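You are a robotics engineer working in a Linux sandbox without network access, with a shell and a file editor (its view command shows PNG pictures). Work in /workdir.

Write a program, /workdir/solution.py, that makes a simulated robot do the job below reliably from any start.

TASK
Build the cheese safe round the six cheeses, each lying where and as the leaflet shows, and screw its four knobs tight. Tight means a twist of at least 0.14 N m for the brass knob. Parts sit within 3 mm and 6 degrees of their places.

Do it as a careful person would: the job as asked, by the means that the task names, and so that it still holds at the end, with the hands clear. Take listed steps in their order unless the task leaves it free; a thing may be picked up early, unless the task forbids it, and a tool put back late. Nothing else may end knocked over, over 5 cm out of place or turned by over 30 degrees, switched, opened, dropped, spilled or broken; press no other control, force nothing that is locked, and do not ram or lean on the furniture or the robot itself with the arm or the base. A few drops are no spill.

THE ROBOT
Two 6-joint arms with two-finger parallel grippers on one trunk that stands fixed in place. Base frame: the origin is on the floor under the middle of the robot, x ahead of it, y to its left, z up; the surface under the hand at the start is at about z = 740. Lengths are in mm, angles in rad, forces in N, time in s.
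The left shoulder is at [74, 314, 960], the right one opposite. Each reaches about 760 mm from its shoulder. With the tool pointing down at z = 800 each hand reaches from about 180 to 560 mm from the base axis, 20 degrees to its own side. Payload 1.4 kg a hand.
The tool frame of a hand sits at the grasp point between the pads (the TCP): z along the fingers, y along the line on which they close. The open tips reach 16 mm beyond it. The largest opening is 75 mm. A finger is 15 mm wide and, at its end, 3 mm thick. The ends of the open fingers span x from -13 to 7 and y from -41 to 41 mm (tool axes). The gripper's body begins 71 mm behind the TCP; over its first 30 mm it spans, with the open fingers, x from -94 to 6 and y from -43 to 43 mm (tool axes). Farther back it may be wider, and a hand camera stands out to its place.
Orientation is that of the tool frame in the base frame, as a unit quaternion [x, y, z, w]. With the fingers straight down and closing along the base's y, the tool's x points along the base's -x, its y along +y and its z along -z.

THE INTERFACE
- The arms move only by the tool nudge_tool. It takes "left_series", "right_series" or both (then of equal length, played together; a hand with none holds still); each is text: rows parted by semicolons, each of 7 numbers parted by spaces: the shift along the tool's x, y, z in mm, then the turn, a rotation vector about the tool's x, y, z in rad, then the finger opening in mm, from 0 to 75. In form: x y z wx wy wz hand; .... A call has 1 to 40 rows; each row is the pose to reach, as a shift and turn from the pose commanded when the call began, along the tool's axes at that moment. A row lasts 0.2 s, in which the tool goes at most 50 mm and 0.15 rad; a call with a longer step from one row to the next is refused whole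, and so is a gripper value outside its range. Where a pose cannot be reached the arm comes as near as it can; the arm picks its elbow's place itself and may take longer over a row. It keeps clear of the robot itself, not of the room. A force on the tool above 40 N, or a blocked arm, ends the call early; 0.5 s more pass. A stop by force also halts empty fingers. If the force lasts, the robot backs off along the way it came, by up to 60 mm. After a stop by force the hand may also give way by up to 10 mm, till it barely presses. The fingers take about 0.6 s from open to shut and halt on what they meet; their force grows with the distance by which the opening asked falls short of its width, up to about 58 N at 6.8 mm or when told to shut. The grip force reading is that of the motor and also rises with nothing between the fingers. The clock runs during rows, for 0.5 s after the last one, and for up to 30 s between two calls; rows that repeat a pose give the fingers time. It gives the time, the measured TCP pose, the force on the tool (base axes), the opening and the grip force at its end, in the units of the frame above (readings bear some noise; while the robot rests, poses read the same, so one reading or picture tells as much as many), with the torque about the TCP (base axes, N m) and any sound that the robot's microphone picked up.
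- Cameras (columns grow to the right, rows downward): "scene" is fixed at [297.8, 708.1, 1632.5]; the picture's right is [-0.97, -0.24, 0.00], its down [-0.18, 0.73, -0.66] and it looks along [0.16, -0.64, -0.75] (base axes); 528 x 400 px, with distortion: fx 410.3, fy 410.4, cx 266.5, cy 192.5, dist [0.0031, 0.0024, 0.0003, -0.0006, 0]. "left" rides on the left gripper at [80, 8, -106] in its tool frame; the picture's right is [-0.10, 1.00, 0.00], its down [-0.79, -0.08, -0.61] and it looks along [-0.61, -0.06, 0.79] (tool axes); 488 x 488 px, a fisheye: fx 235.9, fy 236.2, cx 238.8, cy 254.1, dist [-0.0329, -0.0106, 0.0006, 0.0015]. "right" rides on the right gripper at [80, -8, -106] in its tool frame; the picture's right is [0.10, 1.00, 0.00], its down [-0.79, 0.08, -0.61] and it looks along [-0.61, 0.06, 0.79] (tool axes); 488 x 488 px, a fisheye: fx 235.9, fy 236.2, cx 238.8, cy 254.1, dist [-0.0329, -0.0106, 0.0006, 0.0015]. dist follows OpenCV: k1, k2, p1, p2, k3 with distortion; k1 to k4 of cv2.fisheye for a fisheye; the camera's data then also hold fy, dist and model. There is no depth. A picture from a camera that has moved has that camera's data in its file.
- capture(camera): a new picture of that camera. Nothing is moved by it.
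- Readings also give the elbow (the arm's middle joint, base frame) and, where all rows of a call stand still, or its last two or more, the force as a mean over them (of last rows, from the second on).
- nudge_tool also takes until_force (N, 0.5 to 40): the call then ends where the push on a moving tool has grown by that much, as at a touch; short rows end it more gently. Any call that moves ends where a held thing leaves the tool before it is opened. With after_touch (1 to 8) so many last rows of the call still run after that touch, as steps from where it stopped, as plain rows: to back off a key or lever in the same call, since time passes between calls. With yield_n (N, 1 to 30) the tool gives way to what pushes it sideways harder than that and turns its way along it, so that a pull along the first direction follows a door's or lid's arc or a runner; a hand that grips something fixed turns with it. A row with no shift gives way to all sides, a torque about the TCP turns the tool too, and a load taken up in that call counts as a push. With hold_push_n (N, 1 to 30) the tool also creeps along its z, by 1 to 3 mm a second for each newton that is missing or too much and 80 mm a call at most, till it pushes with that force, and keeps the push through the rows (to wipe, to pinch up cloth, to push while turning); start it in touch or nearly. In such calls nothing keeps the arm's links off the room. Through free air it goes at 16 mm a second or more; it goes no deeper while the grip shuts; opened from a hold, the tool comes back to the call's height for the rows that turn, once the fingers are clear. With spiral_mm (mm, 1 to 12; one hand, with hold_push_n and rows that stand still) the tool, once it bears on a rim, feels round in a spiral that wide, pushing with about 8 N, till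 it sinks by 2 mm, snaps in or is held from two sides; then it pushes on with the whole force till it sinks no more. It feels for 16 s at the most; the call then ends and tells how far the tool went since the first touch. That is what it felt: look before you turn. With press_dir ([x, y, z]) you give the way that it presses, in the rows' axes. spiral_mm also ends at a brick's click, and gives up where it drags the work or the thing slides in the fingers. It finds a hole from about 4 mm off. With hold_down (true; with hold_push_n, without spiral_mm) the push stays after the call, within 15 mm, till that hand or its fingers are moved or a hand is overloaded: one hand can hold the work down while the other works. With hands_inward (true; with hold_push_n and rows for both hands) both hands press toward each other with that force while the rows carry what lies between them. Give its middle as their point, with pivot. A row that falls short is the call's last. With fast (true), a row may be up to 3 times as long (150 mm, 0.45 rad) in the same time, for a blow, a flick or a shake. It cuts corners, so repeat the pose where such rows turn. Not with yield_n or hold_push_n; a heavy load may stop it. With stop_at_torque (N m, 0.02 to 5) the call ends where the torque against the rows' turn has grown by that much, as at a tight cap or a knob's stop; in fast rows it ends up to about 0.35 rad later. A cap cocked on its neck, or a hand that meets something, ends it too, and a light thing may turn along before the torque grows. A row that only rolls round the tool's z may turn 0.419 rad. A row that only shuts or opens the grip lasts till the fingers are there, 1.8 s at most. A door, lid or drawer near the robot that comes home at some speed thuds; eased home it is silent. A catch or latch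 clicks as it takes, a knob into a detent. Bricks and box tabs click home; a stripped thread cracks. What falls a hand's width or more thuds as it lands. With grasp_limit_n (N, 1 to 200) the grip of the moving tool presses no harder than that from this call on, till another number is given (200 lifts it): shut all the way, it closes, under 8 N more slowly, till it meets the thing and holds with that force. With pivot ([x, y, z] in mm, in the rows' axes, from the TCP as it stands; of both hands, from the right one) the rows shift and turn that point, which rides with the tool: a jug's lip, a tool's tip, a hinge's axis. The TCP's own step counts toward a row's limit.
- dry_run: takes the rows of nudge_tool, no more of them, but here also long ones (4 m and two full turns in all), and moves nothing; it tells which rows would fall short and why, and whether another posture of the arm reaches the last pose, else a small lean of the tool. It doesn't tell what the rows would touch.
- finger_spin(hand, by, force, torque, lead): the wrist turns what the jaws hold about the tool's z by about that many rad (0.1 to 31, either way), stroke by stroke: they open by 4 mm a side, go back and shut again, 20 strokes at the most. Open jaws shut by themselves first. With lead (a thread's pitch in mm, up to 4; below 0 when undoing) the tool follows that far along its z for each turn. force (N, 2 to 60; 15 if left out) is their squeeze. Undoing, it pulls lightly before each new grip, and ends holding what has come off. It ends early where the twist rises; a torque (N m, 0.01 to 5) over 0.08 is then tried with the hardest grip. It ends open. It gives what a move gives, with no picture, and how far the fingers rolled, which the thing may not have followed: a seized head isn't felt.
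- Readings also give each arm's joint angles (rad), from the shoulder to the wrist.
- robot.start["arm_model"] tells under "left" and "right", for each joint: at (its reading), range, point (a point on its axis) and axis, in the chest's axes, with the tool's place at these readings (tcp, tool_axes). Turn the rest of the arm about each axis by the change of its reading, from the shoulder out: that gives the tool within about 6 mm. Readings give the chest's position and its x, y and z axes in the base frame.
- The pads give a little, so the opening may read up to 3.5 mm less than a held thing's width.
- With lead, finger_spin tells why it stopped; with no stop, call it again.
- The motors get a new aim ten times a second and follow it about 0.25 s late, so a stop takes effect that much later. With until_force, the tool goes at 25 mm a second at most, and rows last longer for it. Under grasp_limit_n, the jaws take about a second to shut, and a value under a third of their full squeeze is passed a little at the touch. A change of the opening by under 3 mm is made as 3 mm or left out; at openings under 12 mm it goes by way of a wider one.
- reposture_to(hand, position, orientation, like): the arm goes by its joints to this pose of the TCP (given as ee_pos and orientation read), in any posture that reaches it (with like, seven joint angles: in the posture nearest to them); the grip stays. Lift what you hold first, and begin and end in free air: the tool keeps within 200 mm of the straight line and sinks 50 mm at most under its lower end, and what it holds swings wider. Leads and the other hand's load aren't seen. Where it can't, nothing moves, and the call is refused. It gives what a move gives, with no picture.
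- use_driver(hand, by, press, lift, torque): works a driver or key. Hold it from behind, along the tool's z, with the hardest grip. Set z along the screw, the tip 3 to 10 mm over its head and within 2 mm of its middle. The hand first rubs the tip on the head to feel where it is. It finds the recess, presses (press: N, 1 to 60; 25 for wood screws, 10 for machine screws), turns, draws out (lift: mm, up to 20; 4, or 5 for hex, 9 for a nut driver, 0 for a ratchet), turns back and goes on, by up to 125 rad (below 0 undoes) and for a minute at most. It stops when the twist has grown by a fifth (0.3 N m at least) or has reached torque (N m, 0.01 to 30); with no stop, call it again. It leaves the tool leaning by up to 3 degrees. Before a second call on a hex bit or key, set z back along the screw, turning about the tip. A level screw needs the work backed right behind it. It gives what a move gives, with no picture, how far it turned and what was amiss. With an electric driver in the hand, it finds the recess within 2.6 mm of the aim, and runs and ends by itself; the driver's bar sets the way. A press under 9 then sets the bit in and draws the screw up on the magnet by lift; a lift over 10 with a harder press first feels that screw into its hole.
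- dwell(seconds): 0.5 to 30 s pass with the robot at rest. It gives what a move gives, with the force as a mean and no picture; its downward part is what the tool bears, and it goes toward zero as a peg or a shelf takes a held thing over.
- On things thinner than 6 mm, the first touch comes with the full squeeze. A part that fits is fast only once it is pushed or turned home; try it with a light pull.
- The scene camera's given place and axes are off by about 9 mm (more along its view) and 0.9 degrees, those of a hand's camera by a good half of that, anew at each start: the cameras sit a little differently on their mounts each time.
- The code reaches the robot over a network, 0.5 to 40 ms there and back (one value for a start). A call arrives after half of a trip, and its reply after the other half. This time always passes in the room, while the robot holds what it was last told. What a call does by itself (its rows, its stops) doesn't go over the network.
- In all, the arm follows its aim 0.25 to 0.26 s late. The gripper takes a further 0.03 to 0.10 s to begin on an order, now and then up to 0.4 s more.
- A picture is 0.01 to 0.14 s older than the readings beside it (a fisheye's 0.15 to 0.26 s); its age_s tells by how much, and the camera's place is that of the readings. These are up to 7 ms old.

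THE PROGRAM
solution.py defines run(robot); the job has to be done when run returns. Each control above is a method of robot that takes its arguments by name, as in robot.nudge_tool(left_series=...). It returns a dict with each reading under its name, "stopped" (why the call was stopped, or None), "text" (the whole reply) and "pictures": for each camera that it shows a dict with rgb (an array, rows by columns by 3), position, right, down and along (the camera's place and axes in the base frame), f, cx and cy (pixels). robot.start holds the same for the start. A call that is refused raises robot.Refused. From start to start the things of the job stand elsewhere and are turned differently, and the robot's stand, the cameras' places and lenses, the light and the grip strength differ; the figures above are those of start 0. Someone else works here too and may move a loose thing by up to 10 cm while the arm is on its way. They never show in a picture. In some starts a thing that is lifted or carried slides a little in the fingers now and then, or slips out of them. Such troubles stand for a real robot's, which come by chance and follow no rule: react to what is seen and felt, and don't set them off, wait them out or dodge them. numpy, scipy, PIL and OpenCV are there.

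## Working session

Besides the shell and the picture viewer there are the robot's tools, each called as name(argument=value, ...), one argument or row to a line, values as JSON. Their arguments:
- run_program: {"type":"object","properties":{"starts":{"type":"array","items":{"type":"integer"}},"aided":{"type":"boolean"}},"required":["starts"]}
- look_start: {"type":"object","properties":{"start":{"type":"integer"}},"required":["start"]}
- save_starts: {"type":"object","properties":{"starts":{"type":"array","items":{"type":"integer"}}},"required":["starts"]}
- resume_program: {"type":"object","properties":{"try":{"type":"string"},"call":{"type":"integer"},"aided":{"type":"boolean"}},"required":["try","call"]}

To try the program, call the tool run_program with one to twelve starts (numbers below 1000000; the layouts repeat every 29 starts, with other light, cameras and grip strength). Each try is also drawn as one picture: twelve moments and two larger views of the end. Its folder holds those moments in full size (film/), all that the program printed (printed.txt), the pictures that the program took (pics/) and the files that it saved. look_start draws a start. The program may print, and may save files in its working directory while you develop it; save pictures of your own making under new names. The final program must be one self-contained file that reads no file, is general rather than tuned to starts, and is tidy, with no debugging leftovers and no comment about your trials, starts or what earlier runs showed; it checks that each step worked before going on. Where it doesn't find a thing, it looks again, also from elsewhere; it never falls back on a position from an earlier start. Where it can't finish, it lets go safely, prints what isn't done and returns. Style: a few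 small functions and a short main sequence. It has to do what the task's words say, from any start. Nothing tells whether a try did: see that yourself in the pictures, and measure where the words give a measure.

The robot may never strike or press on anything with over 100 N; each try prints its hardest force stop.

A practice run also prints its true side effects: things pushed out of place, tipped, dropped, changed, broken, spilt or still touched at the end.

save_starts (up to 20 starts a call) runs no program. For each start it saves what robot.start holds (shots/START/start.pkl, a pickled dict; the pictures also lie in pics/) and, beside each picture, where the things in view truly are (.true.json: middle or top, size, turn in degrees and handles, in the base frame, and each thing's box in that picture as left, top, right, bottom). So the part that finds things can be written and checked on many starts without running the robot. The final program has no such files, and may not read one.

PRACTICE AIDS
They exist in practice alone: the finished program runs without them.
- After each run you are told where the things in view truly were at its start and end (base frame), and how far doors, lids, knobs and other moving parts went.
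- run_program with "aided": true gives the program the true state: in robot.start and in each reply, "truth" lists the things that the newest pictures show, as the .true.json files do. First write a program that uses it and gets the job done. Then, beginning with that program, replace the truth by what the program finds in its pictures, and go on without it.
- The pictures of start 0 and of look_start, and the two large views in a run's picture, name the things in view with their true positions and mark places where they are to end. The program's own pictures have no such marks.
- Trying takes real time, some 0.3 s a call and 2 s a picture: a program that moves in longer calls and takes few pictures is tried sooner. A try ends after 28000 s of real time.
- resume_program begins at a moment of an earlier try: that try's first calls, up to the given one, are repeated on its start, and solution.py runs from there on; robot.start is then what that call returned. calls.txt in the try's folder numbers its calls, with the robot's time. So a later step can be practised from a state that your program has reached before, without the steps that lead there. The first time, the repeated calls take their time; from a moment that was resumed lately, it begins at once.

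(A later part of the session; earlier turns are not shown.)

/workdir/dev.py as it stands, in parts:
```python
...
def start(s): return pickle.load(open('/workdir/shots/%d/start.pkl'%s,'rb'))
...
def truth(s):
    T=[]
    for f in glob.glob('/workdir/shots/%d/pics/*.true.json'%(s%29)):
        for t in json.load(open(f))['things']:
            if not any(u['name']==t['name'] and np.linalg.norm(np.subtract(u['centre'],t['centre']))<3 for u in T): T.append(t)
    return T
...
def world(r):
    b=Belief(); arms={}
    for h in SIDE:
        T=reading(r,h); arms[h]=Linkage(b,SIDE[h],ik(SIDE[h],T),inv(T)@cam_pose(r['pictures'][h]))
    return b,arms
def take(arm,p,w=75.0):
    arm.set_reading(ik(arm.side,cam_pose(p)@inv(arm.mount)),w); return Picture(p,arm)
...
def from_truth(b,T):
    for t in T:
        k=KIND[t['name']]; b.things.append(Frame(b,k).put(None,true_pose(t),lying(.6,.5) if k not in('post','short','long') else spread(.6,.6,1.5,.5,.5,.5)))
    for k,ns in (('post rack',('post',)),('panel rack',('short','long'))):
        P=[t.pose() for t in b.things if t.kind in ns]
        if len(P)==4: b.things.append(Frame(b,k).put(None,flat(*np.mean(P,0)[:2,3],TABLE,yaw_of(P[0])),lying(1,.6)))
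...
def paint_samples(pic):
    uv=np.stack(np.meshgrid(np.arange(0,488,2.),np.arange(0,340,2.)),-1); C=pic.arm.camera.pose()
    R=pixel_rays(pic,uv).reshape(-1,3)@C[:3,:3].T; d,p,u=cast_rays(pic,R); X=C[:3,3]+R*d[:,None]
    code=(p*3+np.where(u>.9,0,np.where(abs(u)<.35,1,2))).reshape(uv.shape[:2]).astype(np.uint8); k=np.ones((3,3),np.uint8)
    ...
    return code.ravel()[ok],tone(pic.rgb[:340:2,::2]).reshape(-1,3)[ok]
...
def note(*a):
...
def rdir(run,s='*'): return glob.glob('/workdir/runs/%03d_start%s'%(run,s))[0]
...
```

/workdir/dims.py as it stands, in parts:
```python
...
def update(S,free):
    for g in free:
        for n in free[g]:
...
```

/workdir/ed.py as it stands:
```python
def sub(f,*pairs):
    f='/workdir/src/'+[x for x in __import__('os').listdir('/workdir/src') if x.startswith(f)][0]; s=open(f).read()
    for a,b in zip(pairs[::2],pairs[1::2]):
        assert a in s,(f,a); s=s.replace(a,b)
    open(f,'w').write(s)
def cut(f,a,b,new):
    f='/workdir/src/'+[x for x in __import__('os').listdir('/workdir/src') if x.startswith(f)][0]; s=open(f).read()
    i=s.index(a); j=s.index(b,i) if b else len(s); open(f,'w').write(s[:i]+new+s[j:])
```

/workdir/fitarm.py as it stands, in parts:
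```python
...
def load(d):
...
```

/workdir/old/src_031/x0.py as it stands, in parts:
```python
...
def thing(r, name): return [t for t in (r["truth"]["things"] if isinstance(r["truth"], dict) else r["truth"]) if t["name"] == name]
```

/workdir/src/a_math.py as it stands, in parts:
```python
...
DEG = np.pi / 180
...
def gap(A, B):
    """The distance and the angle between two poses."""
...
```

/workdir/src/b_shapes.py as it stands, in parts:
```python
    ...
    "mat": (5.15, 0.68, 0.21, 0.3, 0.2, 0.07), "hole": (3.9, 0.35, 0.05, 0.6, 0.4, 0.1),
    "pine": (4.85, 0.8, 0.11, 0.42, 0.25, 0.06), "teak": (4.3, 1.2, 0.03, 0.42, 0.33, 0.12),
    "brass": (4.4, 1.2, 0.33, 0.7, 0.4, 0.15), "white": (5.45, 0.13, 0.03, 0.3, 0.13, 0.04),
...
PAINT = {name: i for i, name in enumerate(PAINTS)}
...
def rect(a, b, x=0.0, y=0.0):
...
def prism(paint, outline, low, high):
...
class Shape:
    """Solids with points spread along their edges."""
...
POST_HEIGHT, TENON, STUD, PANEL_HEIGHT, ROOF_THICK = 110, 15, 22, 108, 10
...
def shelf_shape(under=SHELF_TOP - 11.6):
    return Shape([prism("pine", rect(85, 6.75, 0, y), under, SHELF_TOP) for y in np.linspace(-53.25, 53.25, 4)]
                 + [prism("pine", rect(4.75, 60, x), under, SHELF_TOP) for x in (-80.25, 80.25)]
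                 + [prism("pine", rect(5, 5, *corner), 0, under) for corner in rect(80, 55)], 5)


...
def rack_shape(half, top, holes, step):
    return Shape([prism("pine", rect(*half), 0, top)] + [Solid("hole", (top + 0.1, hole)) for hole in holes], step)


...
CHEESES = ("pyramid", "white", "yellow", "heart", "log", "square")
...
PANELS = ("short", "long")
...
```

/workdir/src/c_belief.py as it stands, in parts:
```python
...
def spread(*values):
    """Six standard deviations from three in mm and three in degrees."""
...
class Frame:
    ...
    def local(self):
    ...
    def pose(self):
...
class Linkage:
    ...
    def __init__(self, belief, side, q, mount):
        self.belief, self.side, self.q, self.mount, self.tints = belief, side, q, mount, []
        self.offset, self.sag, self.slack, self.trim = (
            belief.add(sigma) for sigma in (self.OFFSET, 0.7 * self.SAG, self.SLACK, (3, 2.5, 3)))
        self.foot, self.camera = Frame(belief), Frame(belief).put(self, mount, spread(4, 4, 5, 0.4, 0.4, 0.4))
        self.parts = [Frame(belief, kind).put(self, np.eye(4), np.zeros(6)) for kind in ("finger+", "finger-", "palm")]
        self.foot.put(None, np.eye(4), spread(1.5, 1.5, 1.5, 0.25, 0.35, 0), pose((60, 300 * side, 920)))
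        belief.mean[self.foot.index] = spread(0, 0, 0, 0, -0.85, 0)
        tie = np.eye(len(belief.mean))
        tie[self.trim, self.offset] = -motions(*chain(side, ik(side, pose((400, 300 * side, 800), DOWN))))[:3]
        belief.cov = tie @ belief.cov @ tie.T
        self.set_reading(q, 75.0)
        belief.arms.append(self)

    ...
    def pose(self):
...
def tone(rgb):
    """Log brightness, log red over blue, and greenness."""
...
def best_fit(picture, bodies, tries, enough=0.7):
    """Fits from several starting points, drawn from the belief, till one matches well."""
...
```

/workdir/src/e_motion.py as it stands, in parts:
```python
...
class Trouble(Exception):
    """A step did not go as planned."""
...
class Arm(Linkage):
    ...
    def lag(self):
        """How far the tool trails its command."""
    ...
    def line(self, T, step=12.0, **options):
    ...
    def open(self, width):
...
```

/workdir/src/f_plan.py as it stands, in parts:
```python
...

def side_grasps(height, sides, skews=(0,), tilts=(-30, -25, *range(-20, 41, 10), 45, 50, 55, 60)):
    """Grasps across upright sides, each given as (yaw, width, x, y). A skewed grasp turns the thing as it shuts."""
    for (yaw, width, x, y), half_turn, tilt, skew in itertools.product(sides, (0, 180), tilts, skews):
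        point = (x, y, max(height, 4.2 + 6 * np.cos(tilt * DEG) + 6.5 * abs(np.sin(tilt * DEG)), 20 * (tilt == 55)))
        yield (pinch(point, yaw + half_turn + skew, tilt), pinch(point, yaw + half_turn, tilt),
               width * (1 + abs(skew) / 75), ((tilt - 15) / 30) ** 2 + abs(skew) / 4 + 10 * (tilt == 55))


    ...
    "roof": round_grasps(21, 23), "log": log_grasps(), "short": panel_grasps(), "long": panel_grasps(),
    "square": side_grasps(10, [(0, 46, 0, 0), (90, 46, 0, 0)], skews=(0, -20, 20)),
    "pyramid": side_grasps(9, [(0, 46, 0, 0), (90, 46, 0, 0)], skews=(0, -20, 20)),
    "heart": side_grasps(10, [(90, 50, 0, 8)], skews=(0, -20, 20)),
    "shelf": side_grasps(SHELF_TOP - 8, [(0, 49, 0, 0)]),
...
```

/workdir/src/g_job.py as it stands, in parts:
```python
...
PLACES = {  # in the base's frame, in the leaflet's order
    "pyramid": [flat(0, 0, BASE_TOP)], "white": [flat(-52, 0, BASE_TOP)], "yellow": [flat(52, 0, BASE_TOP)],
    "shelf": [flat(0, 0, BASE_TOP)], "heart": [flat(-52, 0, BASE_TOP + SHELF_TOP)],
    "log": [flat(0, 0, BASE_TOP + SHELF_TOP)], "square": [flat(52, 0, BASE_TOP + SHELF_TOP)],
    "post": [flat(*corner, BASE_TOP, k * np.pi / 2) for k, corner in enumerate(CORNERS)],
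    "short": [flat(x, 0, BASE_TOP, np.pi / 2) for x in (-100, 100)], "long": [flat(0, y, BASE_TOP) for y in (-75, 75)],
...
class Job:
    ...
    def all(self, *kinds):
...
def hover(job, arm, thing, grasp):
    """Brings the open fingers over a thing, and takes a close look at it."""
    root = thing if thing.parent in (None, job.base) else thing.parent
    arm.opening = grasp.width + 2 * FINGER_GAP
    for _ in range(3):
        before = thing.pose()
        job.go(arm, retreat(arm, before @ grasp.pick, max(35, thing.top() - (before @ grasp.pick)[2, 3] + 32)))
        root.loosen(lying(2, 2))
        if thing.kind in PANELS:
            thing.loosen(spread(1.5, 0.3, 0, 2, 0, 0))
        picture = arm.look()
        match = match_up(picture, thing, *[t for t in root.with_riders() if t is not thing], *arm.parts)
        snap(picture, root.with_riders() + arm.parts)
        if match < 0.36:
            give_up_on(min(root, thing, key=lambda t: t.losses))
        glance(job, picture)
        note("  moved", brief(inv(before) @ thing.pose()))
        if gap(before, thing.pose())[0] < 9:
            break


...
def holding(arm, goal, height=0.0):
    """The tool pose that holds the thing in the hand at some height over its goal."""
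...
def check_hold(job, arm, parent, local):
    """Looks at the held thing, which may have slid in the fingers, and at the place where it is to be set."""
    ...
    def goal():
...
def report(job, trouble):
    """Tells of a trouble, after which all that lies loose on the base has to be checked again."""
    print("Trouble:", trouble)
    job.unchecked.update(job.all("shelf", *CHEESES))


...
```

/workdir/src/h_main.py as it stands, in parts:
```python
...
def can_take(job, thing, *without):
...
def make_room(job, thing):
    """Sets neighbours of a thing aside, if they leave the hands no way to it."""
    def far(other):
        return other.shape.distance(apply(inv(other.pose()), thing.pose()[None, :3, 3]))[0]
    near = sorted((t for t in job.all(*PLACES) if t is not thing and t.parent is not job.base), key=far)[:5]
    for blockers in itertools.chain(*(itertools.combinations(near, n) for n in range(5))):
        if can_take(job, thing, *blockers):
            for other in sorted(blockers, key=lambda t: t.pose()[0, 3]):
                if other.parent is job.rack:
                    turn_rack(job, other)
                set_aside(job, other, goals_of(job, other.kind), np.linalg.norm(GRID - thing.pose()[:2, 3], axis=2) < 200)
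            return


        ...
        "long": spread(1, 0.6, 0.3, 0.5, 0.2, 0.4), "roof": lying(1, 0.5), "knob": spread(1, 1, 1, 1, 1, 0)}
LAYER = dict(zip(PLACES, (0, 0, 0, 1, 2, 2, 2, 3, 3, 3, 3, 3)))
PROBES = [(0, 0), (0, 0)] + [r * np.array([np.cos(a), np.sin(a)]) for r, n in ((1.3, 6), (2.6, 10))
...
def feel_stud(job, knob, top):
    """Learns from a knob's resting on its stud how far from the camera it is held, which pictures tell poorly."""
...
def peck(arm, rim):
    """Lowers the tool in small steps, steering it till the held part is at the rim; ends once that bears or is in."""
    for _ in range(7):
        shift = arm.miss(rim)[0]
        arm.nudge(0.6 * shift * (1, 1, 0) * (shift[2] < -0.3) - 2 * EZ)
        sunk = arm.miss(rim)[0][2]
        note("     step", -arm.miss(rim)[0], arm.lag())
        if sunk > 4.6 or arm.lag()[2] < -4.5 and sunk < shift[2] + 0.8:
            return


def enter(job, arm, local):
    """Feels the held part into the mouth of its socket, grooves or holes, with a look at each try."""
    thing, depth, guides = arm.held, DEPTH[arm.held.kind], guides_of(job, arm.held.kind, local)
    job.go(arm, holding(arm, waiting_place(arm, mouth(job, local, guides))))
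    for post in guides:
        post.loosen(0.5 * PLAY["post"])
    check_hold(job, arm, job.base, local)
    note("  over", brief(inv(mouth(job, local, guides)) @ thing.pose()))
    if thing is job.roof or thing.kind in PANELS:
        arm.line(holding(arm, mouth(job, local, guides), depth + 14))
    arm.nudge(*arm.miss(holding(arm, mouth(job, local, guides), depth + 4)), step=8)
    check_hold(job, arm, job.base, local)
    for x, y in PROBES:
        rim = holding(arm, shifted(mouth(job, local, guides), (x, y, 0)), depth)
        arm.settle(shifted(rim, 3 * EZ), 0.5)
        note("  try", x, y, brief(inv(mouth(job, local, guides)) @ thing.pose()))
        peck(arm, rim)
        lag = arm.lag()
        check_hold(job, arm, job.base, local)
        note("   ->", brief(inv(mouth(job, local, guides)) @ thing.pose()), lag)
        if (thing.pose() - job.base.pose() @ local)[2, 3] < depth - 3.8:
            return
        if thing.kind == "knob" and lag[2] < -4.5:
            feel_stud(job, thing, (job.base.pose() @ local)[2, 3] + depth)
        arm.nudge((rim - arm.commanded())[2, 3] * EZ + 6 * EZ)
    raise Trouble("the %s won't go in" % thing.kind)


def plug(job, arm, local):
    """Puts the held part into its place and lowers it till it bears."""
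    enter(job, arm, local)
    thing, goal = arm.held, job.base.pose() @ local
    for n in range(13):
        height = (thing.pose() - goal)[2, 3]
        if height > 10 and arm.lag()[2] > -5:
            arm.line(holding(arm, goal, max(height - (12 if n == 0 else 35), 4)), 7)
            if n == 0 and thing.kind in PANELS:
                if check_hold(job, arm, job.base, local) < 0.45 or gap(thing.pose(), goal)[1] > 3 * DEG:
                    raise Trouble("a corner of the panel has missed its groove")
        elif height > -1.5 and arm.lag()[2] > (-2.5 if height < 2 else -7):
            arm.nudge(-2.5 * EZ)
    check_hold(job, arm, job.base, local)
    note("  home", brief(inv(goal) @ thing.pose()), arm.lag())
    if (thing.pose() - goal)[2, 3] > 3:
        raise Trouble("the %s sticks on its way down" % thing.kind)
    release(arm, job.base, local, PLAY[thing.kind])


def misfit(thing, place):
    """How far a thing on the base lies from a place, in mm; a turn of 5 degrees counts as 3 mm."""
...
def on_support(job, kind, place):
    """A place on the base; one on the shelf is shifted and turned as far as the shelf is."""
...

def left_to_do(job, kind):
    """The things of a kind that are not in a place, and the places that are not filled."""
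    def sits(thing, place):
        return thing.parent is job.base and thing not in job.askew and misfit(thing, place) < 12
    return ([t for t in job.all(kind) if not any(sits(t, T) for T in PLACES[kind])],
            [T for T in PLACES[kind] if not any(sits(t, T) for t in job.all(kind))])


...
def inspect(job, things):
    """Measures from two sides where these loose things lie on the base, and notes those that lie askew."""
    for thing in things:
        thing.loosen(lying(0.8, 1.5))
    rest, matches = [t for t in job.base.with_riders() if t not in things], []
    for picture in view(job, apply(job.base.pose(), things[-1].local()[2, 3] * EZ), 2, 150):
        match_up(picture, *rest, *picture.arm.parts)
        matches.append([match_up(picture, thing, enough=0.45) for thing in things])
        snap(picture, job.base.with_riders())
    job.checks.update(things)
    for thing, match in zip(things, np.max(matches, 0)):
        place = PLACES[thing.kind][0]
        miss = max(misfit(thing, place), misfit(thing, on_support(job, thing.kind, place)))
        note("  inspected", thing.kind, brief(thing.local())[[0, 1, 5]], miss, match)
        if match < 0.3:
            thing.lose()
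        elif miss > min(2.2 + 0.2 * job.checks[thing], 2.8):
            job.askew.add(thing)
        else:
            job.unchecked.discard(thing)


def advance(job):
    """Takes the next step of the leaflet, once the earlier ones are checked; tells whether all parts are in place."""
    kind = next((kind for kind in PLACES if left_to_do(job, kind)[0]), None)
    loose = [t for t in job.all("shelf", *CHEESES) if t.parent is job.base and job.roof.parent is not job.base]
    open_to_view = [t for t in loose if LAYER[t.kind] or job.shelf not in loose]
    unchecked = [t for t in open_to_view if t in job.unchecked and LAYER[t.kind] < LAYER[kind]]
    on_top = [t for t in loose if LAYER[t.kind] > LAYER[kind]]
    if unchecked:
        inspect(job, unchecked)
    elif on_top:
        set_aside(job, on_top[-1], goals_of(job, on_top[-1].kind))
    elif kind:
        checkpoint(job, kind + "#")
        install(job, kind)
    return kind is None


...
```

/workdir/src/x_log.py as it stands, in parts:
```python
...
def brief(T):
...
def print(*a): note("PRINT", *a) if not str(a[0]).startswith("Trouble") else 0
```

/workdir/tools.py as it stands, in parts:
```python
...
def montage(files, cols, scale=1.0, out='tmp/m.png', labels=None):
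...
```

```bash
cd /workdir; for s in 19 24; do awk '/PICK heart/{p=1} /PICK (log|square|shelf|white|yellow|pyramid|knob|post)/{p=0} p' runs/048_start$s/notes.txt | grep -E "PICK|grip|in hand|!!|close|at grasp|left at" | sed 's/; the comm.*//' | cut -c1-150; echo; done; grep -h -A12 "PICK heart" runs/04[48]_start{1,2,4,5,6,7,9,10,11,12,13,14,15,16,18,22}/notes.txt 2>/dev/null | grep -E "PICK heart|in hand" | awk '/PICK/{printf "%s ", substr($0,23,40)} /in hand/{print substr($0,23,110)}' | sed 's/lag \[[^]]*\]//' | head -30
```

```text
[  65   146] PICK heart 5.92 right tilt 10.0 w 50.0 [ 295.5 -223.6] 0.01 -> [ 300. -655.  740.    0.    0.  120.] 0.26 10.0
[  71   163]   at grasp [-0.1 -0.3  0.4  0.  -0.   0. ] lag [-0.09  0.66  0.12]
[  72   165]   grip 48.7 6.6 [ 0.22  0.17 -0.27]
[  75   168]   in hand [ 0.1  -0.04  0.1   0.56 -0.01  0.23] lag [-0.36 -0.39  1.49] 48.7 6.9
[  84   180]   left at [-0.3  0.4 -0.  -0.  -0.   0.1]
[ 327   576] PICK heart 1.43 right tilt 9.96 w 50.0 [ 299.3 -655.3] 0.04 -> [370.1 -73.1 820.6  -0.    0.1  -5.7] 0.27 9.95
[ 333   588]   at grasp [-0.1  1.  -1.2 -0.1 -0.  -0.1] lag [ 0.19 -0.01  1.8 ]
[ 334   590]   grip 49.0 5.6 [-0.11  0.58  1.11]
[ 337   592]   in hand [-0.46 -0.03  0.34  0.2   0.17 -0.09] lag [0.62 0.2  2.38] 49.0 5.5
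[ 338   596] !! stopped in row 10 (right hand): the held thing left the tool
[ 350   628] SEARCH heart [ 323. -624.  752.] close [ 331.2 -624.6  739.9   -0.    -0.   128.6] 0.02
[ 354   646] PICK heart 1.4 right tilt 10.0 w 50.0 [ 331.2 -624.6] 0.0 -> [370.3 -73.1 820.6  -0.    0.1  -5.6] 0.28 9.98
[ 357   654]   at grasp [ 0.3  0.3  0.2  0.2 -0.  -0.1] lag [ 0.42  0.   -0.33]
[ 358   656]   grip 48.7 6.4 [ 0.02 -0.39  0.63]
[ 361   659]   in hand [-2.44 -0.13  0.1   0.67  0.6   0.23] lag [ 0.52 -0.06  1.98] 48.7 6.8
[ 362   666] !! stopped in row 26 (right hand): the held thing left the tool
[ 374   722] SEARCH heart [ 436. -326.  762.] close [ 435.4 -325.9  749.8   -0.     0.  -129. ] 0.0
[ 374   722] PICK heart 4.19 right tilt 10.0 w 50.0 [ 435.4 -325.9] 0.0 -> [ 342. -277.  740.    0.    0.  -30.] 0.26 10.0
[ 378   740]   at grasp [ 0.3 -0.6 -0.3  0.1 -0.   0.2] lag [-0.71 -0.5   0.07]
[ 379   742]   grip 48.7 6.7 [-0.4   0.48  0.27]
[ 382   745]   in hand [-0.72 -0.02  0.17  0.09  0.09  0.13] lag [0.06 0.84 1.25] 48.7 6.6
[ 383   747] !! stopped in row 8 (right hand): the held thing left the tool
[ 395   781] SEARCH heart [ 410. -288.  756.] close [ 406.9 -276.8  755.2   79.1   44.9  -28.5] 89.67
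[ 395   781] PICK heart 8.32 right tilt -24.97 w 44 [ 406.9 -276.8] 89.67 -> [ 340.2 -275.3  743.2    8.1    8.9    0. ] 12.0 52.68
[ 400   798]   at grasp [-0.   0.  -0.2  0.  -0.  -0.1] lag [1.14 0.6  0.27]
[ 401   800]   grip 42.6 7.2 [ 0.04 -0.08  0.38]
[ 404   802]   in hand [ 1.37 -2.26  1.99  4.36  1.82 -1.07] lag [-0.4  -0.03  1.83] 42.6 7.0
[ 417   826]   left at [ 0.  0.  0. -0.  0.  0.]
[ 427   857] SEARCH heart [ 341. -272.  752.] close [ 340.4 -272.8  739.9    0.    -0.     6.6] 0.04
[ 431   872] PICK heart 1.34 right tilt 10.0 w 50.0 [ 340.4 -272.8] 0.0 -> [369.9 -73.1 820.5   0.1   0.1  -5.7] 0.29 10.06
[ 435   882]   at grasp [-0.6 -0.1 -0.3  0.1  0.1 -0.1] lag [-0.27  0.76 -0.83]
[ 436   884]   grip 49.0 5.6 [-0.18  0.08 -0.53]
[ 439   887]   in hand [-1.4  -0.04  0.13  0.37 -0.19 -0.27] lag [-0.5   0.52  0.89] 49.0 6.1
[ 452   903]   left at [ 0.8 -0.5  0.1  0.  -0.  -0.1]

[  93   210] PICK heart 5.3 right tilt 10.0 w 50.0 [313.2 -57.7] 0.04 -> [ 489. -508.  740.    0.    0.  150.] 0.26 10.0
[ 100   226]   at grasp [-0.  -0.1 -0.6  0.1 -0.   0.2] lag [-1.78  0.85  0.95]
[ 101   229]   grip 48.7 7.7 [-1.2   1.26  0.73]
[ 104   231]   in hand [-0.85  0.07  0.06 -0.25  0.03  0.07] lag [-1.15  1.76  2.02] 48.7 7.6
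[ 115   248]   left at [ 0.1 -0.2  0.  -0.  -0.1 -0.1]
[ 318   604] PICK heart 1.33 right tilt 20.03 w 50.0 [ 489.3 -508.2] 0.07 -> [392.8 -17.7 820.3   0.   -0.   88.9] 0.26 19.99
[ 325   619]   at grasp [-0.2 -0.3 -1.2 -0.  -0.  -0.1] lag [0.75 1.56 4.27]
[ 326   620]   grip 49.0 5.0 [0.65 1.36 3.76]
[ 329   623]   in hand [-0.12  0.07  0.28  0.32 -0.21  0.22] lag [1.41 0.26 4.38] 49.0 5.1
[ 330   627] !! stopped in row 9 (right hand): the held thing left the tool
[ 342   667] SEARCH heart [ 496. -443.  758.] close [ 498.6 -437.3  748.1   -5.8  -26.6  142.4] 20.63
[ 342   667] PICK heart 4.22 right tilt 19.99 w 50 [ 498.6 -437.3] 20.63 -> [ 384. -172.  740.    0.    0.   90.] 0.26 -0.54
[ 346   686]   at grasp [ 0.2  0.1  0.6 -0.   0.1  0.2] lag [ 0.2   1.12 -1.1 ]
[ 347   688]   grip 48.7 8.1 [-0.19  0.73 -1.22]
[ 349   692] !! stopped in row 5 (right hand): the held thing left the tool
[ 361   732] SEARCH heart [ 496. -442.  757.] close [ 495.9 -438.9  747.    -6.9  -25.7  149.9] 19.54
[ 361   732] PICK heart 4.18 right tilt 15.0 w 50 [ 495.9 -438.9] 19.54 -> [ 405. -172.  740.    0.    0.  180.] 0.26 -4.54
[ 367   754]   at grasp [ 0.6 -0.2 -1.2 -0.1  0.1 -0.2] lag [ 0.42 -0.85 -0.14]
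[ 368   756]   grip 48.7 7.3 [ 0.31 -0.26 -0.84]
[ 371   759]   in hand [-1.02  0.13  1.09 -0.58  0.43 -0.41] lag [ 0.72 -0.23  1.88] 48.7 7.3
[ 372   763] !! stopped in row 13 (right hand): the held thing left the tool
[ 384   796] SEARCH heart [ 407. -181.  752.] close [ 406.4 -180.5  740.     0.    -0.  -171.5] 0.02
[ 389   817] PICK heart 1.28 right tilt 20.0 w 50.0 [ 406.4 -180.5] 0.0 -> [392.3 -18.  820.2   0.   -0.   89. ] 0.26 19.99
[ 395   832]   at grasp [-0.1  0.1 -0.5  0.1  0.   0.1] lag [ 0.23 -0.99  0.33]
[ 396   834]   grip 48.7 7.4 [ 0.33 -0.89  0.33]
[ 399   837]   in hand [ 0.43  0.07 -0.07  0.76 -0.17  0.26] lag [-0.06 -0.31  0.42] 48.7 7.3
[ 418   863]   left at [ 0.8  1.4  0.  -0.   0.   0.7]

t 4.48 right tilt 10.02 w 50.0 [ 392.6 -  [-0.91  0.03  0.05 -0.08 -0.04 -0.26]  49.0 6.2
t 1.65 right tilt 10.01 w 50.0 [ 342.6 -  [ 0.75  0.05 -0.25  0.44  0.45  0.33]  49.3 2.5
t 5.85 right tilt 9.99 w 50.0 [ 334.6 -2  [-0.25  0.14  0.09 -0.04  0.16  0.  ]  48.7 6.9
t 1.58 right tilt 10.02 w 50.0 [ 257.7 -  [-0.43  0.05  0.35  0.29  0.23  0.05]  49.0 4.2
t 6.68 right tilt -20.05 w 50.0 [227.1    [-0.33 -0.06 -0.2   0.81  0.43 -0.06]  49.0 4.3
t 1.28 right tilt 10.03 w 50.0 [ 320.7 -  [-1.12 -0.02  0.15 -0.07  0.05 -0.21]  49.0 5.3
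t 2.52 left tilt 45.03 w 50.0 [ 438.  -1  [-1.51  0.07  0.12 -0.39  0.57  0.11]  49.0 5.2
t 5.24 right tilt 19.99 w 50.0 [ 463.9 -  [-0.45  0.04  0.25  0.09 -0.25  0.18]  49.0 5.7
t 5.53 right tilt 10.0 w 50.0 [ 465.9 -2  [-1.09  0.2   0.38  0.06 -0.47  0.4 ]  48.6 5.8
t 1.14 right tilt 20.03 w 50.0 [ 363.5 -  [ 0.76  0.26  0.2  -0.41  0.08 -0.07]  48.6 6.8
t 1.45 right tilt 20.06 w 50.0 [ 331.1 -  [-0.79  0.16  0.11  0.91  0.18  0.2 ]  48.6 6.8
t 6.33 right tilt 10.06 w 50.0 [ 403.2 -  [0.35 0.06 0.06 0.16 0.46 0.02]  48.8 6.5
t 1.2 right tilt 20.01 w 50.0 [ 341.4 -3  [-1.15  0.14  0.09 -0.25  0.1  -0.3 ]  48.8 6.1
t 4.96 right tilt 20.03 w 50.0 [349.1 -4  [-1.05  0.15  0.11  0.55  0.89 -0.56]  48.8 6.4
t 1.2 right tilt 20.17 w 50.0 [ 362.1 -4  [-0.34  0.08 -0.15  0.21  0.43 -0.46]  48.8 6.2
t 5.29 right tilt 10.01 w 50.0 [ 384.6 -  [-0.49  0.11 -0.02  0.32 -0.1   0.33]  49.0 4.8
t 1.17 right tilt 20.02 w 50.0 [ 362.9 -  [-1.68  0.02  0.41  0.73  0.28  0.33]  48.7 6.8
t 4.5 right tilt 9.92 w 50.0 [ 365.8 -34  [-1.16  0.2  -0.11  0.4  -0.1   0.18]  48.8 6.6
t 1.42 right tilt 10.0 w 50.0 [ 426.2 -3  [ 0.17  0.3   0.01  0.06 -0.02  0.04]  48.8 6.5
t 4.95 right tilt 10.01 w 50.0 [ 385.  -  [ 0.67  0.06  0.09 -0.15 -0.46 -0.12]  48.9 5.1
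t 1.36 right tilt 20.0 w 50.0 [ 382.8 -2  [-1.19 -0.07  0.36  0.14 -0.02  0.08]  49.2 2.3
t 5.57 right tilt 10.05 w 50.0 [ 299.3 -  [-0.24  0.07 -0.27  0.14  0.05  0.3 ]  49.3 2.9
t 1.35 right tilt 10.01 w 50.0 [ 467.8 -  [-2.05  0.05  0.08 -0.06 -0.42 -0.18]  48.6 7.7
t 1.31 right tilt 10.01 w 50.0 [ 311.7 -  [-0.27  0.11  0.28  0.27  0.11 -0.38]  48.8 4.9
t 1.2 right tilt 20.0 w 50.0 [ 403.  -23  [-0.24  0.07 -0.02  0.17  0.33  0.25]  48.7 6.5
t 5.16 left tilt 20.01 w 50.0 [406.4  61  [-0.66 -0.09  0.08 -0.61  0.68 -0.07]  49.0 5.2
t 2.18 left tilt 30.01 w 50.0 [489.5 480  [-0.52 -0.03  0.17 -0.73 -0.1  -0.13]  49.0 3.4
t 1.34 right tilt 20.01 w 50.0 [ 287.8 -  [-0.5   0.14  0.2   0.31  0.56 -0.08]  49.0 4.2
```

```bash
cd /workdir; export OMP_NUM_THREADS=1; python - <<'E'
from dev import *
ims=[]
for run,s,ns in ((48,16,[695,699,709]),(48,24,[711,717,736])):
    for n in ns:
        j,rows=pickle.load(open(rdir(run,s)+'/snaps/%04d.pkl'%n,'rb')); im=cv2.imdecode(j,1)[20:320,94:394]
        ims.append(cv2.resize(im,(480,480),interpolation=cv2.INTER_CUBIC)[::-1,::-1].copy())
montage(ims,3)
E
for d in runs/043_start*; do echo "$(basename $d): $(grep -E "EXP DROP (short|long)|SEARCH (short|long).*close|EXP (OK|NOT DONE) (short|long)" $d/notes.txt | sed 's/^[^]]*\] //; s/SEARCH [a-z]* \[[^]]*\] close//' | awk 'NR<=2 || /EXP/' | tr '\n' '|' | tr -s ' ' | cut -c1-190)"; done
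```

```text
043_start1: EXP DROP long [547.3 104. 813.3 -0.1 0.3 -66.6]| [551. 116.6 766. 79.5 -48.8 -47.9] 89.69|EXP NOT DONE long a step failed time and again|
043_start11: EXP DROP short [ 433.9 -2.4 788.5 0.6 -0.4 -105.5]| [443. 10. 760.2 72.8 -66. -90.4] 85.14|EXP NOT DONE short a step failed time and again|
043_start12: EXP DROP short [526.7 191.2 803.7 -0.1 0.4 -71.8]| [529.1 196.6 758.3 -7.8 10.9 -70.3] 12.58|EXP OK short|
043_start14: EXP DROP long [476.1 201.1 872.5 -0.3 0.4 -73.7]||EXP OK long|
043_start15: EXP DROP long [455. -23.2 865.7 -0.4 0.3 -66.1]||EXP NOT DONE long a step failed time and again|
043_start2: EXP DROP short [438.3 15.4 867.4 -0.4 0.4 -74.2]||EXP NOT DONE short a step failed time and again|
043_start4: EXP DROP long [473.1 107.8 878.7 -0.4 0.6 -82.2]||EXP NOT DONE long the long is nowhere to be seen|
043_start7: EXP DROP short [505.4 25.6 850.7 -0.4 -0.4 -96.9]||EXP OK short|
043_start8: EXP DROP long [ 506.4 149. 852.3 -0.4 0.5 -120.9]||EXP NOT DONE long the long is nowhere to be seen|
043_start9: EXP DROP long [527.3 61.4 855.6 -0.2 0.3 -78.2]| [525.4 67.5 736.4 13. -8.8 -81.8] 14.37|EXP OK long|
```

View /workdir/tmp/m.png

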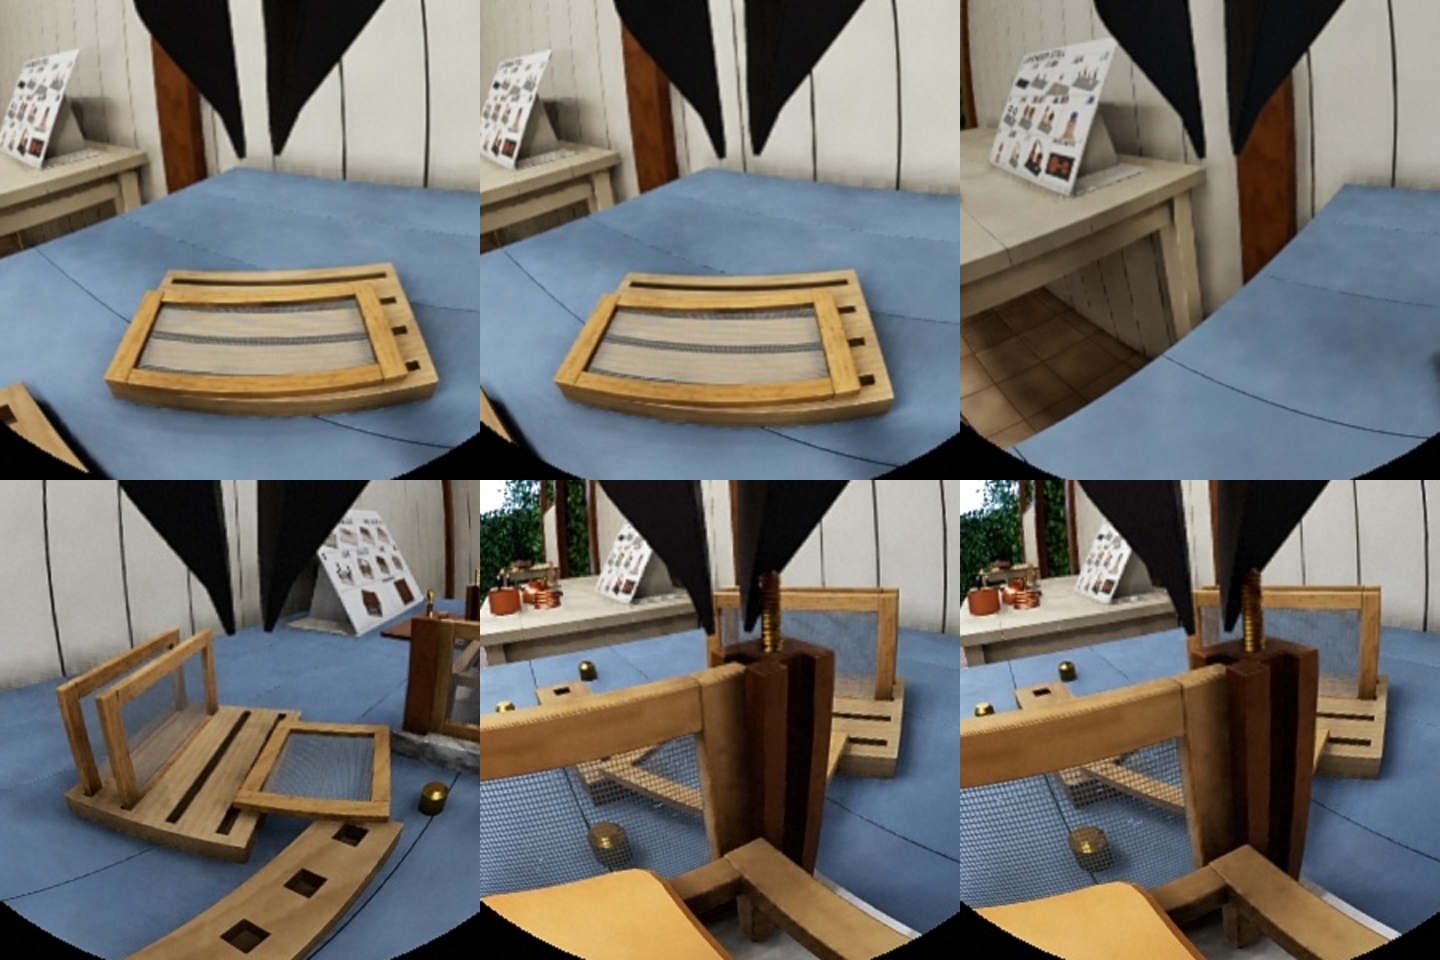

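```bash
cd /workdir; export OMP_NUM_THREADS=1; cp -r src tmp/src_048; python - <<'E'
from ed import *
sub('c','spread(4, 4, 5, 0.4, 0.4, 0.4)','spread(4, 4, 6, 0.4, 0.55, 0.4)')
sub('f','''def side_grasps(height, sides, skews=(0,), tilts=(-30, -25, *range(-20, 41, 10), 45, 50, 55, 60)):
    """Grasps across upright sides, each given as (yaw, width, x, y). A skewed grasp turns the thing as it shuts."""
''','''def side_grasps(height, sides, skew_cost=0, tilts=(-30, -25, *range(-20, 41, 10), 45, 50, 55, 60)):
    """Grasps across upright sides, each given as (yaw, width, x, y). A skewed grasp turns the thing as it shuts."""
    skews = (0, -20, 20) if skew_cost else (0,)
''','+ abs(skew) / 4 +','+ skew_cost * bool(skew) +',
'(90, 46, 0, 0)], skews=(0, -20, 20)),\n    "pyramid"','(90, 46, 0, 0)], skew_cost=5),\n    "pyramid"',
'(90, 46, 0, 0)], skews=(0, -20, 20)),\n    "heart"','(90, 46, 0, 0)], skew_cost=5),\n    "heart"',
'[(90, 50, 0, 8)], skews=(0, -20, 20))','[(90, 50, 0, 8)], skew_cost=13)')
sub('h','''    near = sorted((t for t in job.all(*PLACES) if t is not thing and t.parent is not job.base), key=far)[:5]
''','''    loose = [t for t in job.all(*PLACES) if t.parent is not job.base or t.kind in CHEESES and can_take(job, t)]
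    near = sorted((t for t in loose if t is not thing), key=far)[:5]
''',
'(0, 0, 0, 1, 2, 2, 2, 3, 3, 3, 3, 3)','(0, 0, 0, 1, 2, 2, 2, 3, 3, 3, 4, 4)',
'''    for _ in range(7):
        shift = arm.miss(rim)[0]
''','''    free = arm.lag()
    for _ in range(7):
        shift = arm.miss(rim)[0]
''',
'''        if sunk > 4.6 or arm.lag()[2] < -4.5 and sunk < shift[2] + 0.8:
            return
''','''        if sunk > 4.6 or arm.lag()[2] < -4.5 and sunk < shift[2] + 0.8:
            return
        if arm.held.kind in PANELS and np.linalg.norm(arm.lag() - free) > 5:
            return


def in_line(thing, goal):
    """Whether a part on its way down still lies along its socket, grooves or studs."""
    aside, turn = np.linalg.norm((thing.pose() - goal)[:2, 3]), gap(thing.pose(), goal)[1]
    return aside < 8 and (turn < 3 * DEG or thing.kind not in PANELS)
''',
'''        if (thing.pose() - job.base.pose() @ local)[2, 3] < depth - 3.8:
''','''        goal = job.base.pose() @ local
        if (thing.pose() - goal)[2, 3] < depth - 3.8 and in_line(thing, goal):
''',
'feel_stud(job, thing, (job.base.pose() @ local)[2, 3] + depth)','feel_stud(job, thing, goal[2, 3] + depth)',
'''    for n in range(13):
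        height = (thing.pose() - goal)[2, 3]
        if height > 10 and arm.lag()[2] > -5:
            arm.line(holding(arm, goal, max(height - (12 if n == 0 else 35), 4)), 7)
            if n == 0 and thing.kind in PANELS:
                if check_hold(job, arm, job.base, local) < 0.45 or gap(thing.pose(), goal)[1] > 3 * DEG:
                    raise Trouble("a corner of the panel has missed its groove")
''','''    if thing.kind in PANELS:
        arm.line(holding(arm, goal, POST_HEIGHT - 18), 7)
        if check_hold(job, arm, job.base, local) < 0.45 or not in_line(thing, goal):
            raise Trouble("a corner of the panel has missed its groove")
    for _ in range(12):
        height = (thing.pose() - goal)[2, 3]
        if height > 10 and arm.lag()[2] > -5:
            arm.line(holding(arm, goal, max(height - 35, 4)), 7)
''',
'''    if (thing.pose() - goal)[2, 3] > 3:
''','''    if (thing.pose() - goal)[2, 3] > 3 or not in_line(thing, goal):
''',
'''        place = PLACES[thing.kind][0]
        miss = max(misfit(thing, place), misfit(thing, on_support(job, thing.kind, place)))
        note("  inspected", thing.kind, brief(thing.local())[[0, 1, 5]], miss, match)
''','''        note("  inspected", thing.kind, brief(thing.local())[[0, 1, 5]], off_place(job, thing), match)
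''','elif miss > min(','elif off_place(job, thing) > min(',
'''def left_to_do(job, kind):''','''def off_place(job, thing):
    place = min(PLACES[thing.kind], key=lambda T: gap(T, thing.local())[0])
    return max(misfit(thing, place), misfit(thing, on_support(job, thing.kind, place)))


def left_to_do(job, kind):''',
'''where these loose things lie on the base''','''where these things lie on the base''',
'''    loose = [t for t in job.all("shelf", *CHEESES) if t.parent is job.base and job.roof.parent is not job.base]
    open_to_view = [t for t in loose if LAYER[t.kind] or job.shelf not in loose]
    unchecked = [t for t in open_to_view if t in job.unchecked and LAYER[t.kind] < LAYER[kind]]
    on_top = [t for t in loose if LAYER[t.kind] > LAYER[kind]]
    if unchecked:
        inspect(job, unchecked)
''','''    built = [t for t in job.all(*PLACES) if t.parent is job.base and job.roof.parent is not job.base]
    open_to_view = [t for t in built if LAYER[t.kind] or job.shelf not in built]
    on_top = [t for t in built if LAYER[kind] < LAYER[t.kind] < LAYER["post"]]
    if any(LAYER[t.kind] < LAYER[kind] or off_place(job, t) > 3 for t in job.unchecked.intersection(open_to_view)):
        inspect(job, [t for t in open_to_view if t in job.unchecked or t is not job.shelf])
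''')
sub('g','''    job.unchecked.update(job.all("shelf", *CHEESES))''','''    job.unchecked.update(job.things)''',
'after which all that lies loose on the base has','after which all that stands on the base has')
sub('b','''    "pine": (4.85, 0.8, 0.11, 0.42, 0.25, 0.06),''','''    "pine": (4.85, 0.8, 0.11, 0.42, 0.25, 0.06), "oak": (4.85, 0.8, 0.11, 0.42, 0.25, 0.06), "ash": (4.85, 0.8, 0.11, 0.42, 0.25, 0.06),''',
'Shape([prism("pine", rect(*half), 0, top)]','Shape([prism("oak", rect(*half), 0, top)]',
'prism("pine", rect(85, 6.75, 0, y)','prism("ash", rect(85, 6.75, 0, y)')
E
python - <<'E'
import pickle,numpy as np
np.set_printoptions(precision=1,suppress=True,linewidth=200)
R=pickle.load(open('/workdir/tmp/pk.pkl','rb'))
for k in ('short','long','post'):
    print(k,np.sort([np.linalg.norm(r[4][:,3:]-r[4][0,3:],axis=1).max() for r in R['->',k] if r[2][2]<(106.2 if k!='post' else 11.2)])[-12:])
E
cat > tmp/tone.py <<'E'
import sys; sys.path.insert(0,'/workdir')
from dev import *
rows=[]
for s in range(29):
    r=start(s); b,arms=world(r); from_truth(b,truth(s)); line=[]
    for h,names in (('left',('pine','oak')),('right',('ash',))):
        a=arms[h]; p=take(a,r['pictures'][h],r[h+'_width']); best_fit(p,a.parts,4,.8); m=best_fit(p,a.parts+b.things,5,.65)
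        code,t=paint_samples(p)
        for n in names:
            for u in (0,1):
                k=code==PAINT[n]*3+u; line.append(np.median(t[k],0) if k.sum()>5 and m>.55 else np.full(3,np.nan))
    rows.append(line)
rows=np.array(rows)
for i,n in enumerate(['pine top','pine side','oak top','oak side','ash top','ash side']):
    print(n,np.isfinite(rows[:,i,0]).sum(),np.nanmean(rows[:,i],0),np.nanstd(rows[:,i],0))
print(rows[:,[0,1,2,3,4],1].T)
E
python tmp/tone.py 2>&1 | grep -v Warn
```

```text
short [1.1 1.3 1.4 1.4 1.4 1.4 1.4 1.5 2.1 2.5 4.6 8. ]
long [1.4 1.4 1.5 1.8 2.  2.1 2.1 2.1 2.2 3.2 5.  5.7]
post [2.  2.1 2.2 2.2 2.3 2.3 2.3 2.4 2.5 2.9 3.  4.5]
  print(n,np.isfinite(rows[:,i,0]).sum(),np.nanmean(rows[:,i],0),np.nanstd(rows[:,i],0))
  var = nanvar(a, axis=axis, dtype=dtype, out=out, ddof=ddof,
pine top 1 [4.92 0.83 0.12] [0. 0. 0.]
pine side 19 [4.54 1.15 0.17] [0.2  0.14 0.02]
oak top 25 [4.73 0.8  0.1 ] [0.16 0.09 0.02]
oak side 22 [4.09 0.81 0.11] [0.18 0.11 0.02]
ash top 29 [5.11 0.66 0.12] [0.12 0.11 0.02]
ash side 0 [nan nan nan] [nan nan nan]
[[ nan  nan  nan  nan  nan  nan  nan  nan 0.83  nan  nan  nan  nan  nan  nan  nan  nan  nan  nan  nan  nan  nan  nan  nan  nan  nan  nan  nan  nan]
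 [ nan  nan 1.19  nan 1.18 1.15  nan  nan 1.13 1.27 1.29 1.1   nan 1.49 1.23  nan 1.03 1.21 0.86 1.22  nan 1.04 1.14  nan 0.9  1.28 1.08 1.07  nan]
 [ nan 0.9  0.88 0.81 0.79 0.8  0.69 0.88 0.73 0.85 0.91 0.78 0.84 0.92 0.82 0.8  0.65 0.8  0.64 0.82  nan 0.93 0.79  nan 0.62 0.89 0.77 0.74  nan]
 [ nan  nan 0.89 0.85 0.82 0.79 0.67 0.85 0.75 0.87 1.01 0.81 0.85 1.    nan  nan 0.6  0.92 0.62 0.86  nan 0.98 0.81  nan 0.63 0.8  0.78 0.7   nan]
 [0.57 0.57 0.71 0.71 0.56 0.68 0.42 0.8  0.52 0.66 0.79 0.59 0.87 0.71 0.7  0.7  0.6  0.83 0.6  0.66 0.75 0.72 0.82 0.68 0.54 0.48 0.68 0.62 0.51]]
```

```bash
cd /workdir; export OMP_NUM_THREADS=1; sed -i 's/code,t=paint_samples(p)/code,t=paint_samples(p); t=t-p.cast/; /^print(rows/d' tmp/tone.py; python tmp/tone.py 2>&1 | grep -E "^(pine|oak|ash)"; python - <<'E'
from dev import *
for run,s,n,pts in ((48,16,695,dict(frame=[(260,384),(260,292),(385,340),(135,340)],rack=[(270,281),(405,320),(420,380)],gauze=[(260,325),(260,360)],table=[(260,230)])),(48,24,711,dict(frame=[(320,322),(330,250),(380,290)],rack=[(170,340),(230,270),(290,390)],gauze=[(320,285)],table=[(100,420)]))):
    j,rows=pickle.load(open(rdir(run,s)+'/snaps/%04d.pkl'%n,'rb')); im=cv2.resize(cv2.imdecode(j,1)[20:320,94:394],(480,480),interpolation=cv2.INTER_CUBIC)[::-1,::-1,::-1].astype(float)
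    for k,v in pts.items(): print(s,k,[tone(im[y-2:y+3,x-2:x+3].mean((0,1))) for x,y in v])
E
cat study2.py | head -40; cat src/a_math.py | sed -n 1,80p
```

```text
pine top 1 [4.92 0.77 0.12] [0. 0. 0.]
pine side 19 [4.54 1.07 0.17] [0.2  0.1  0.02]
oak top 25 [4.73 0.72 0.1 ] [0.16 0.04 0.02]
oak side 22 [4.09 0.74 0.11] [0.18 0.06 0.02]
ash top 29 [5.11 0.64 0.12] [0.12 0.08 0.02]
ash side 0 [nan nan nan] [nan nan nan]
16 frame [array([5.01, 0.88, 0.17]), array([5.15, 0.6 , 0.14]), array([5.05, 0.79, 0.16]), array([4.97, 0.87, 0.15])]
16 rack [array([4.68, 0.61, 0.11]), array([5.1 , 0.53, 0.1 ]), array([5.1 , 0.51, 0.1 ])]
16 gauze [array([5.21, 0.2 , 0.03]), array([5.21, 0.22, 0.03])]
16 table [array([ 5.01, -0.34,  0.03])]
24 frame [array([4.89, 0.68, 0.09]), array([4.65, 0.65, 0.1 ]), array([4.84, 0.84, 0.17])]
24 rack [array([3.6 , 1.03, 0.09]), array([4.86, 0.49, 0.07]), array([4.69, 0.71, 0.09])]
24 gauze [array([ 4.68, -0.19,  0.  ])]
24 table [array([ 4.77, -0.45, -0.  ])]
from dev import *
def pictures(run,s):
    d=rdir(run,s); L=log(run,s); files=sorted(glob.glob(d+'/pics/*.json')); files=[f for f in files if 'true' not in f]
    caps=[r for r in L if r['call']=='capture']; files=[f for f in files if not os.path.basename(f).startswith('000')]
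    assert len(files)==len(caps),(len(files),len(caps))
    last=None; it=iter(files)
    for r in L:
        if 'left_width' in r: last=r
        if r['call']=='capture':
            f=next(it); yield r,last,f
def load(f):
    p=json.load(open(f)); p['rgb']=cv2.imread(f[:-5]+'.png')[...,::-1].copy(); return p
def things(r):
    T=r.get('truth'); return T['things'] if isinstance(T,dict) else T or []
def measure(run,s,upto=330):
    """true camera pose for each picture, from the base's true pose"""
    out=[]; job=ck(run,'survey',s); b=job.belief; mean,cov=b.mean.copy(),b.cov.copy()
    for t in job.things[1:]: t.known=False
    for r,last,f in pictures(run,s):
        tb=[t for t in things(r) if 'base' in t['name']]
        if not tb or r['n']>upto: continue
        p=load(f); arm=job.left if 'left' in f else job.right
        b.mean,b.cov=mean.copy(),cov.copy()
        for a in job.arms: a.read(last)
        job.base.put(None,true_pose(tb[0]),np.zeros(6)+1e-4)
        pic=take(arm,p,last[arm.hand+'_width']); C=arm.camera.pose()
        if np.linalg.norm((C-job.base.pose())[:3,3])>480: continue
        F=arm.foot.pose(); arm.foot.put(None,F,spread(10,10,6,.7,.7,.7),arm.pose())
        m=best_fit(pic,[job.base],6,.75); e=visible_edges(pic,[job.base]).get(job.base,([],))[0]
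        if m>.68 and len(e)>140:
            J=arm.camera.jacobian(); out.append((arm.hand,r['n'],arm.q.copy(),arm.camera.pose(),inv(arm.mount),C,tb[0]['centre']))
        arm.foot.__dict__.update(ck0[arm.hand]) if 0 else None
        job2=ck(run,'survey',s) if 0 else None
        arm.foot.pivot=pose((60,300*arm.side,920)); arm.foot.rest=inv(arm.foot.pivot)
    return out,job
"""Builds the cheese safe with two arms, guided by the hand cameras.

Every part has a model. Its edges are fitted to each picture in one filter, which also learns the errors of the
arms and the camera mounts. Grasps and paths are planned on these models. Lengths are in mm, angles in rad.
"""
import itertools
from collections import Counter, namedtuple

import cv2
import numpy as np
from scipy.spatial import ConvexHull
from scipy.spatial.transform import Rotation

EX, EY, EZ = np.eye(3)
DEG = np.pi / 180
TABLE = 740.0


# ---------------------------------------------------------------- poses

def unit(v):
    return v / (np.linalg.norm(v, axis=-1, keepdims=True) + 1e-12)


def rot(v):
    return cv2.Rodrigues(np.asarray(v, float))[0]


def rotvec(R):
    return Rotation.from_matrix(R).as_rotvec()


def pose(p=(0, 0, 0), R=None):
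    T = np.eye(4)
    T[:3, 3] = p
    if R is not None:
        T[:3, :3] = R
    return T


def flat(x, y, z, yaw=0.0):
    return pose((x, y, z), rot(yaw * EZ))


def twist(x):
    return pose(x[:3], rot(x[3:]))


def inv(T):
    return pose(-T[:3, :3].T @ T[:3, 3], T[:3, :3].T)


def apply(T, P):
    return np.asarray(P, float) @ T[:3, :3].T + T[:3, 3]


def placed(cloud, poses):
    return cloud @ np.swapaxes(poses[..., :3, :3], -1, -2) + poses[..., None, :3, 3]


def shifted(T, by):
    T = T.copy()
    T[..., :3, 3] += by
    return T


def yaw_of(T):
    return np.arctan2(T[1, 0], T[0, 0])


def gap(A, B):
    """The distance and the angle between two poses."""
    return np.linalg.norm(A[:3, 3] - B[:3, 3]), np.arccos(np.clip((np.sum(A[:3, :3] * B[:3, :3]) - 1) / 2, -1, 1))


def between(A, B, part):
    return pose(A[:3, 3] + (B[:3, 3] - A[:3, 3]) * part, rot(rotvec(B[:3, :3] @ A[:3, :3].T) * part) @ A[:3, :3])


def in_parts(function, poses):
```

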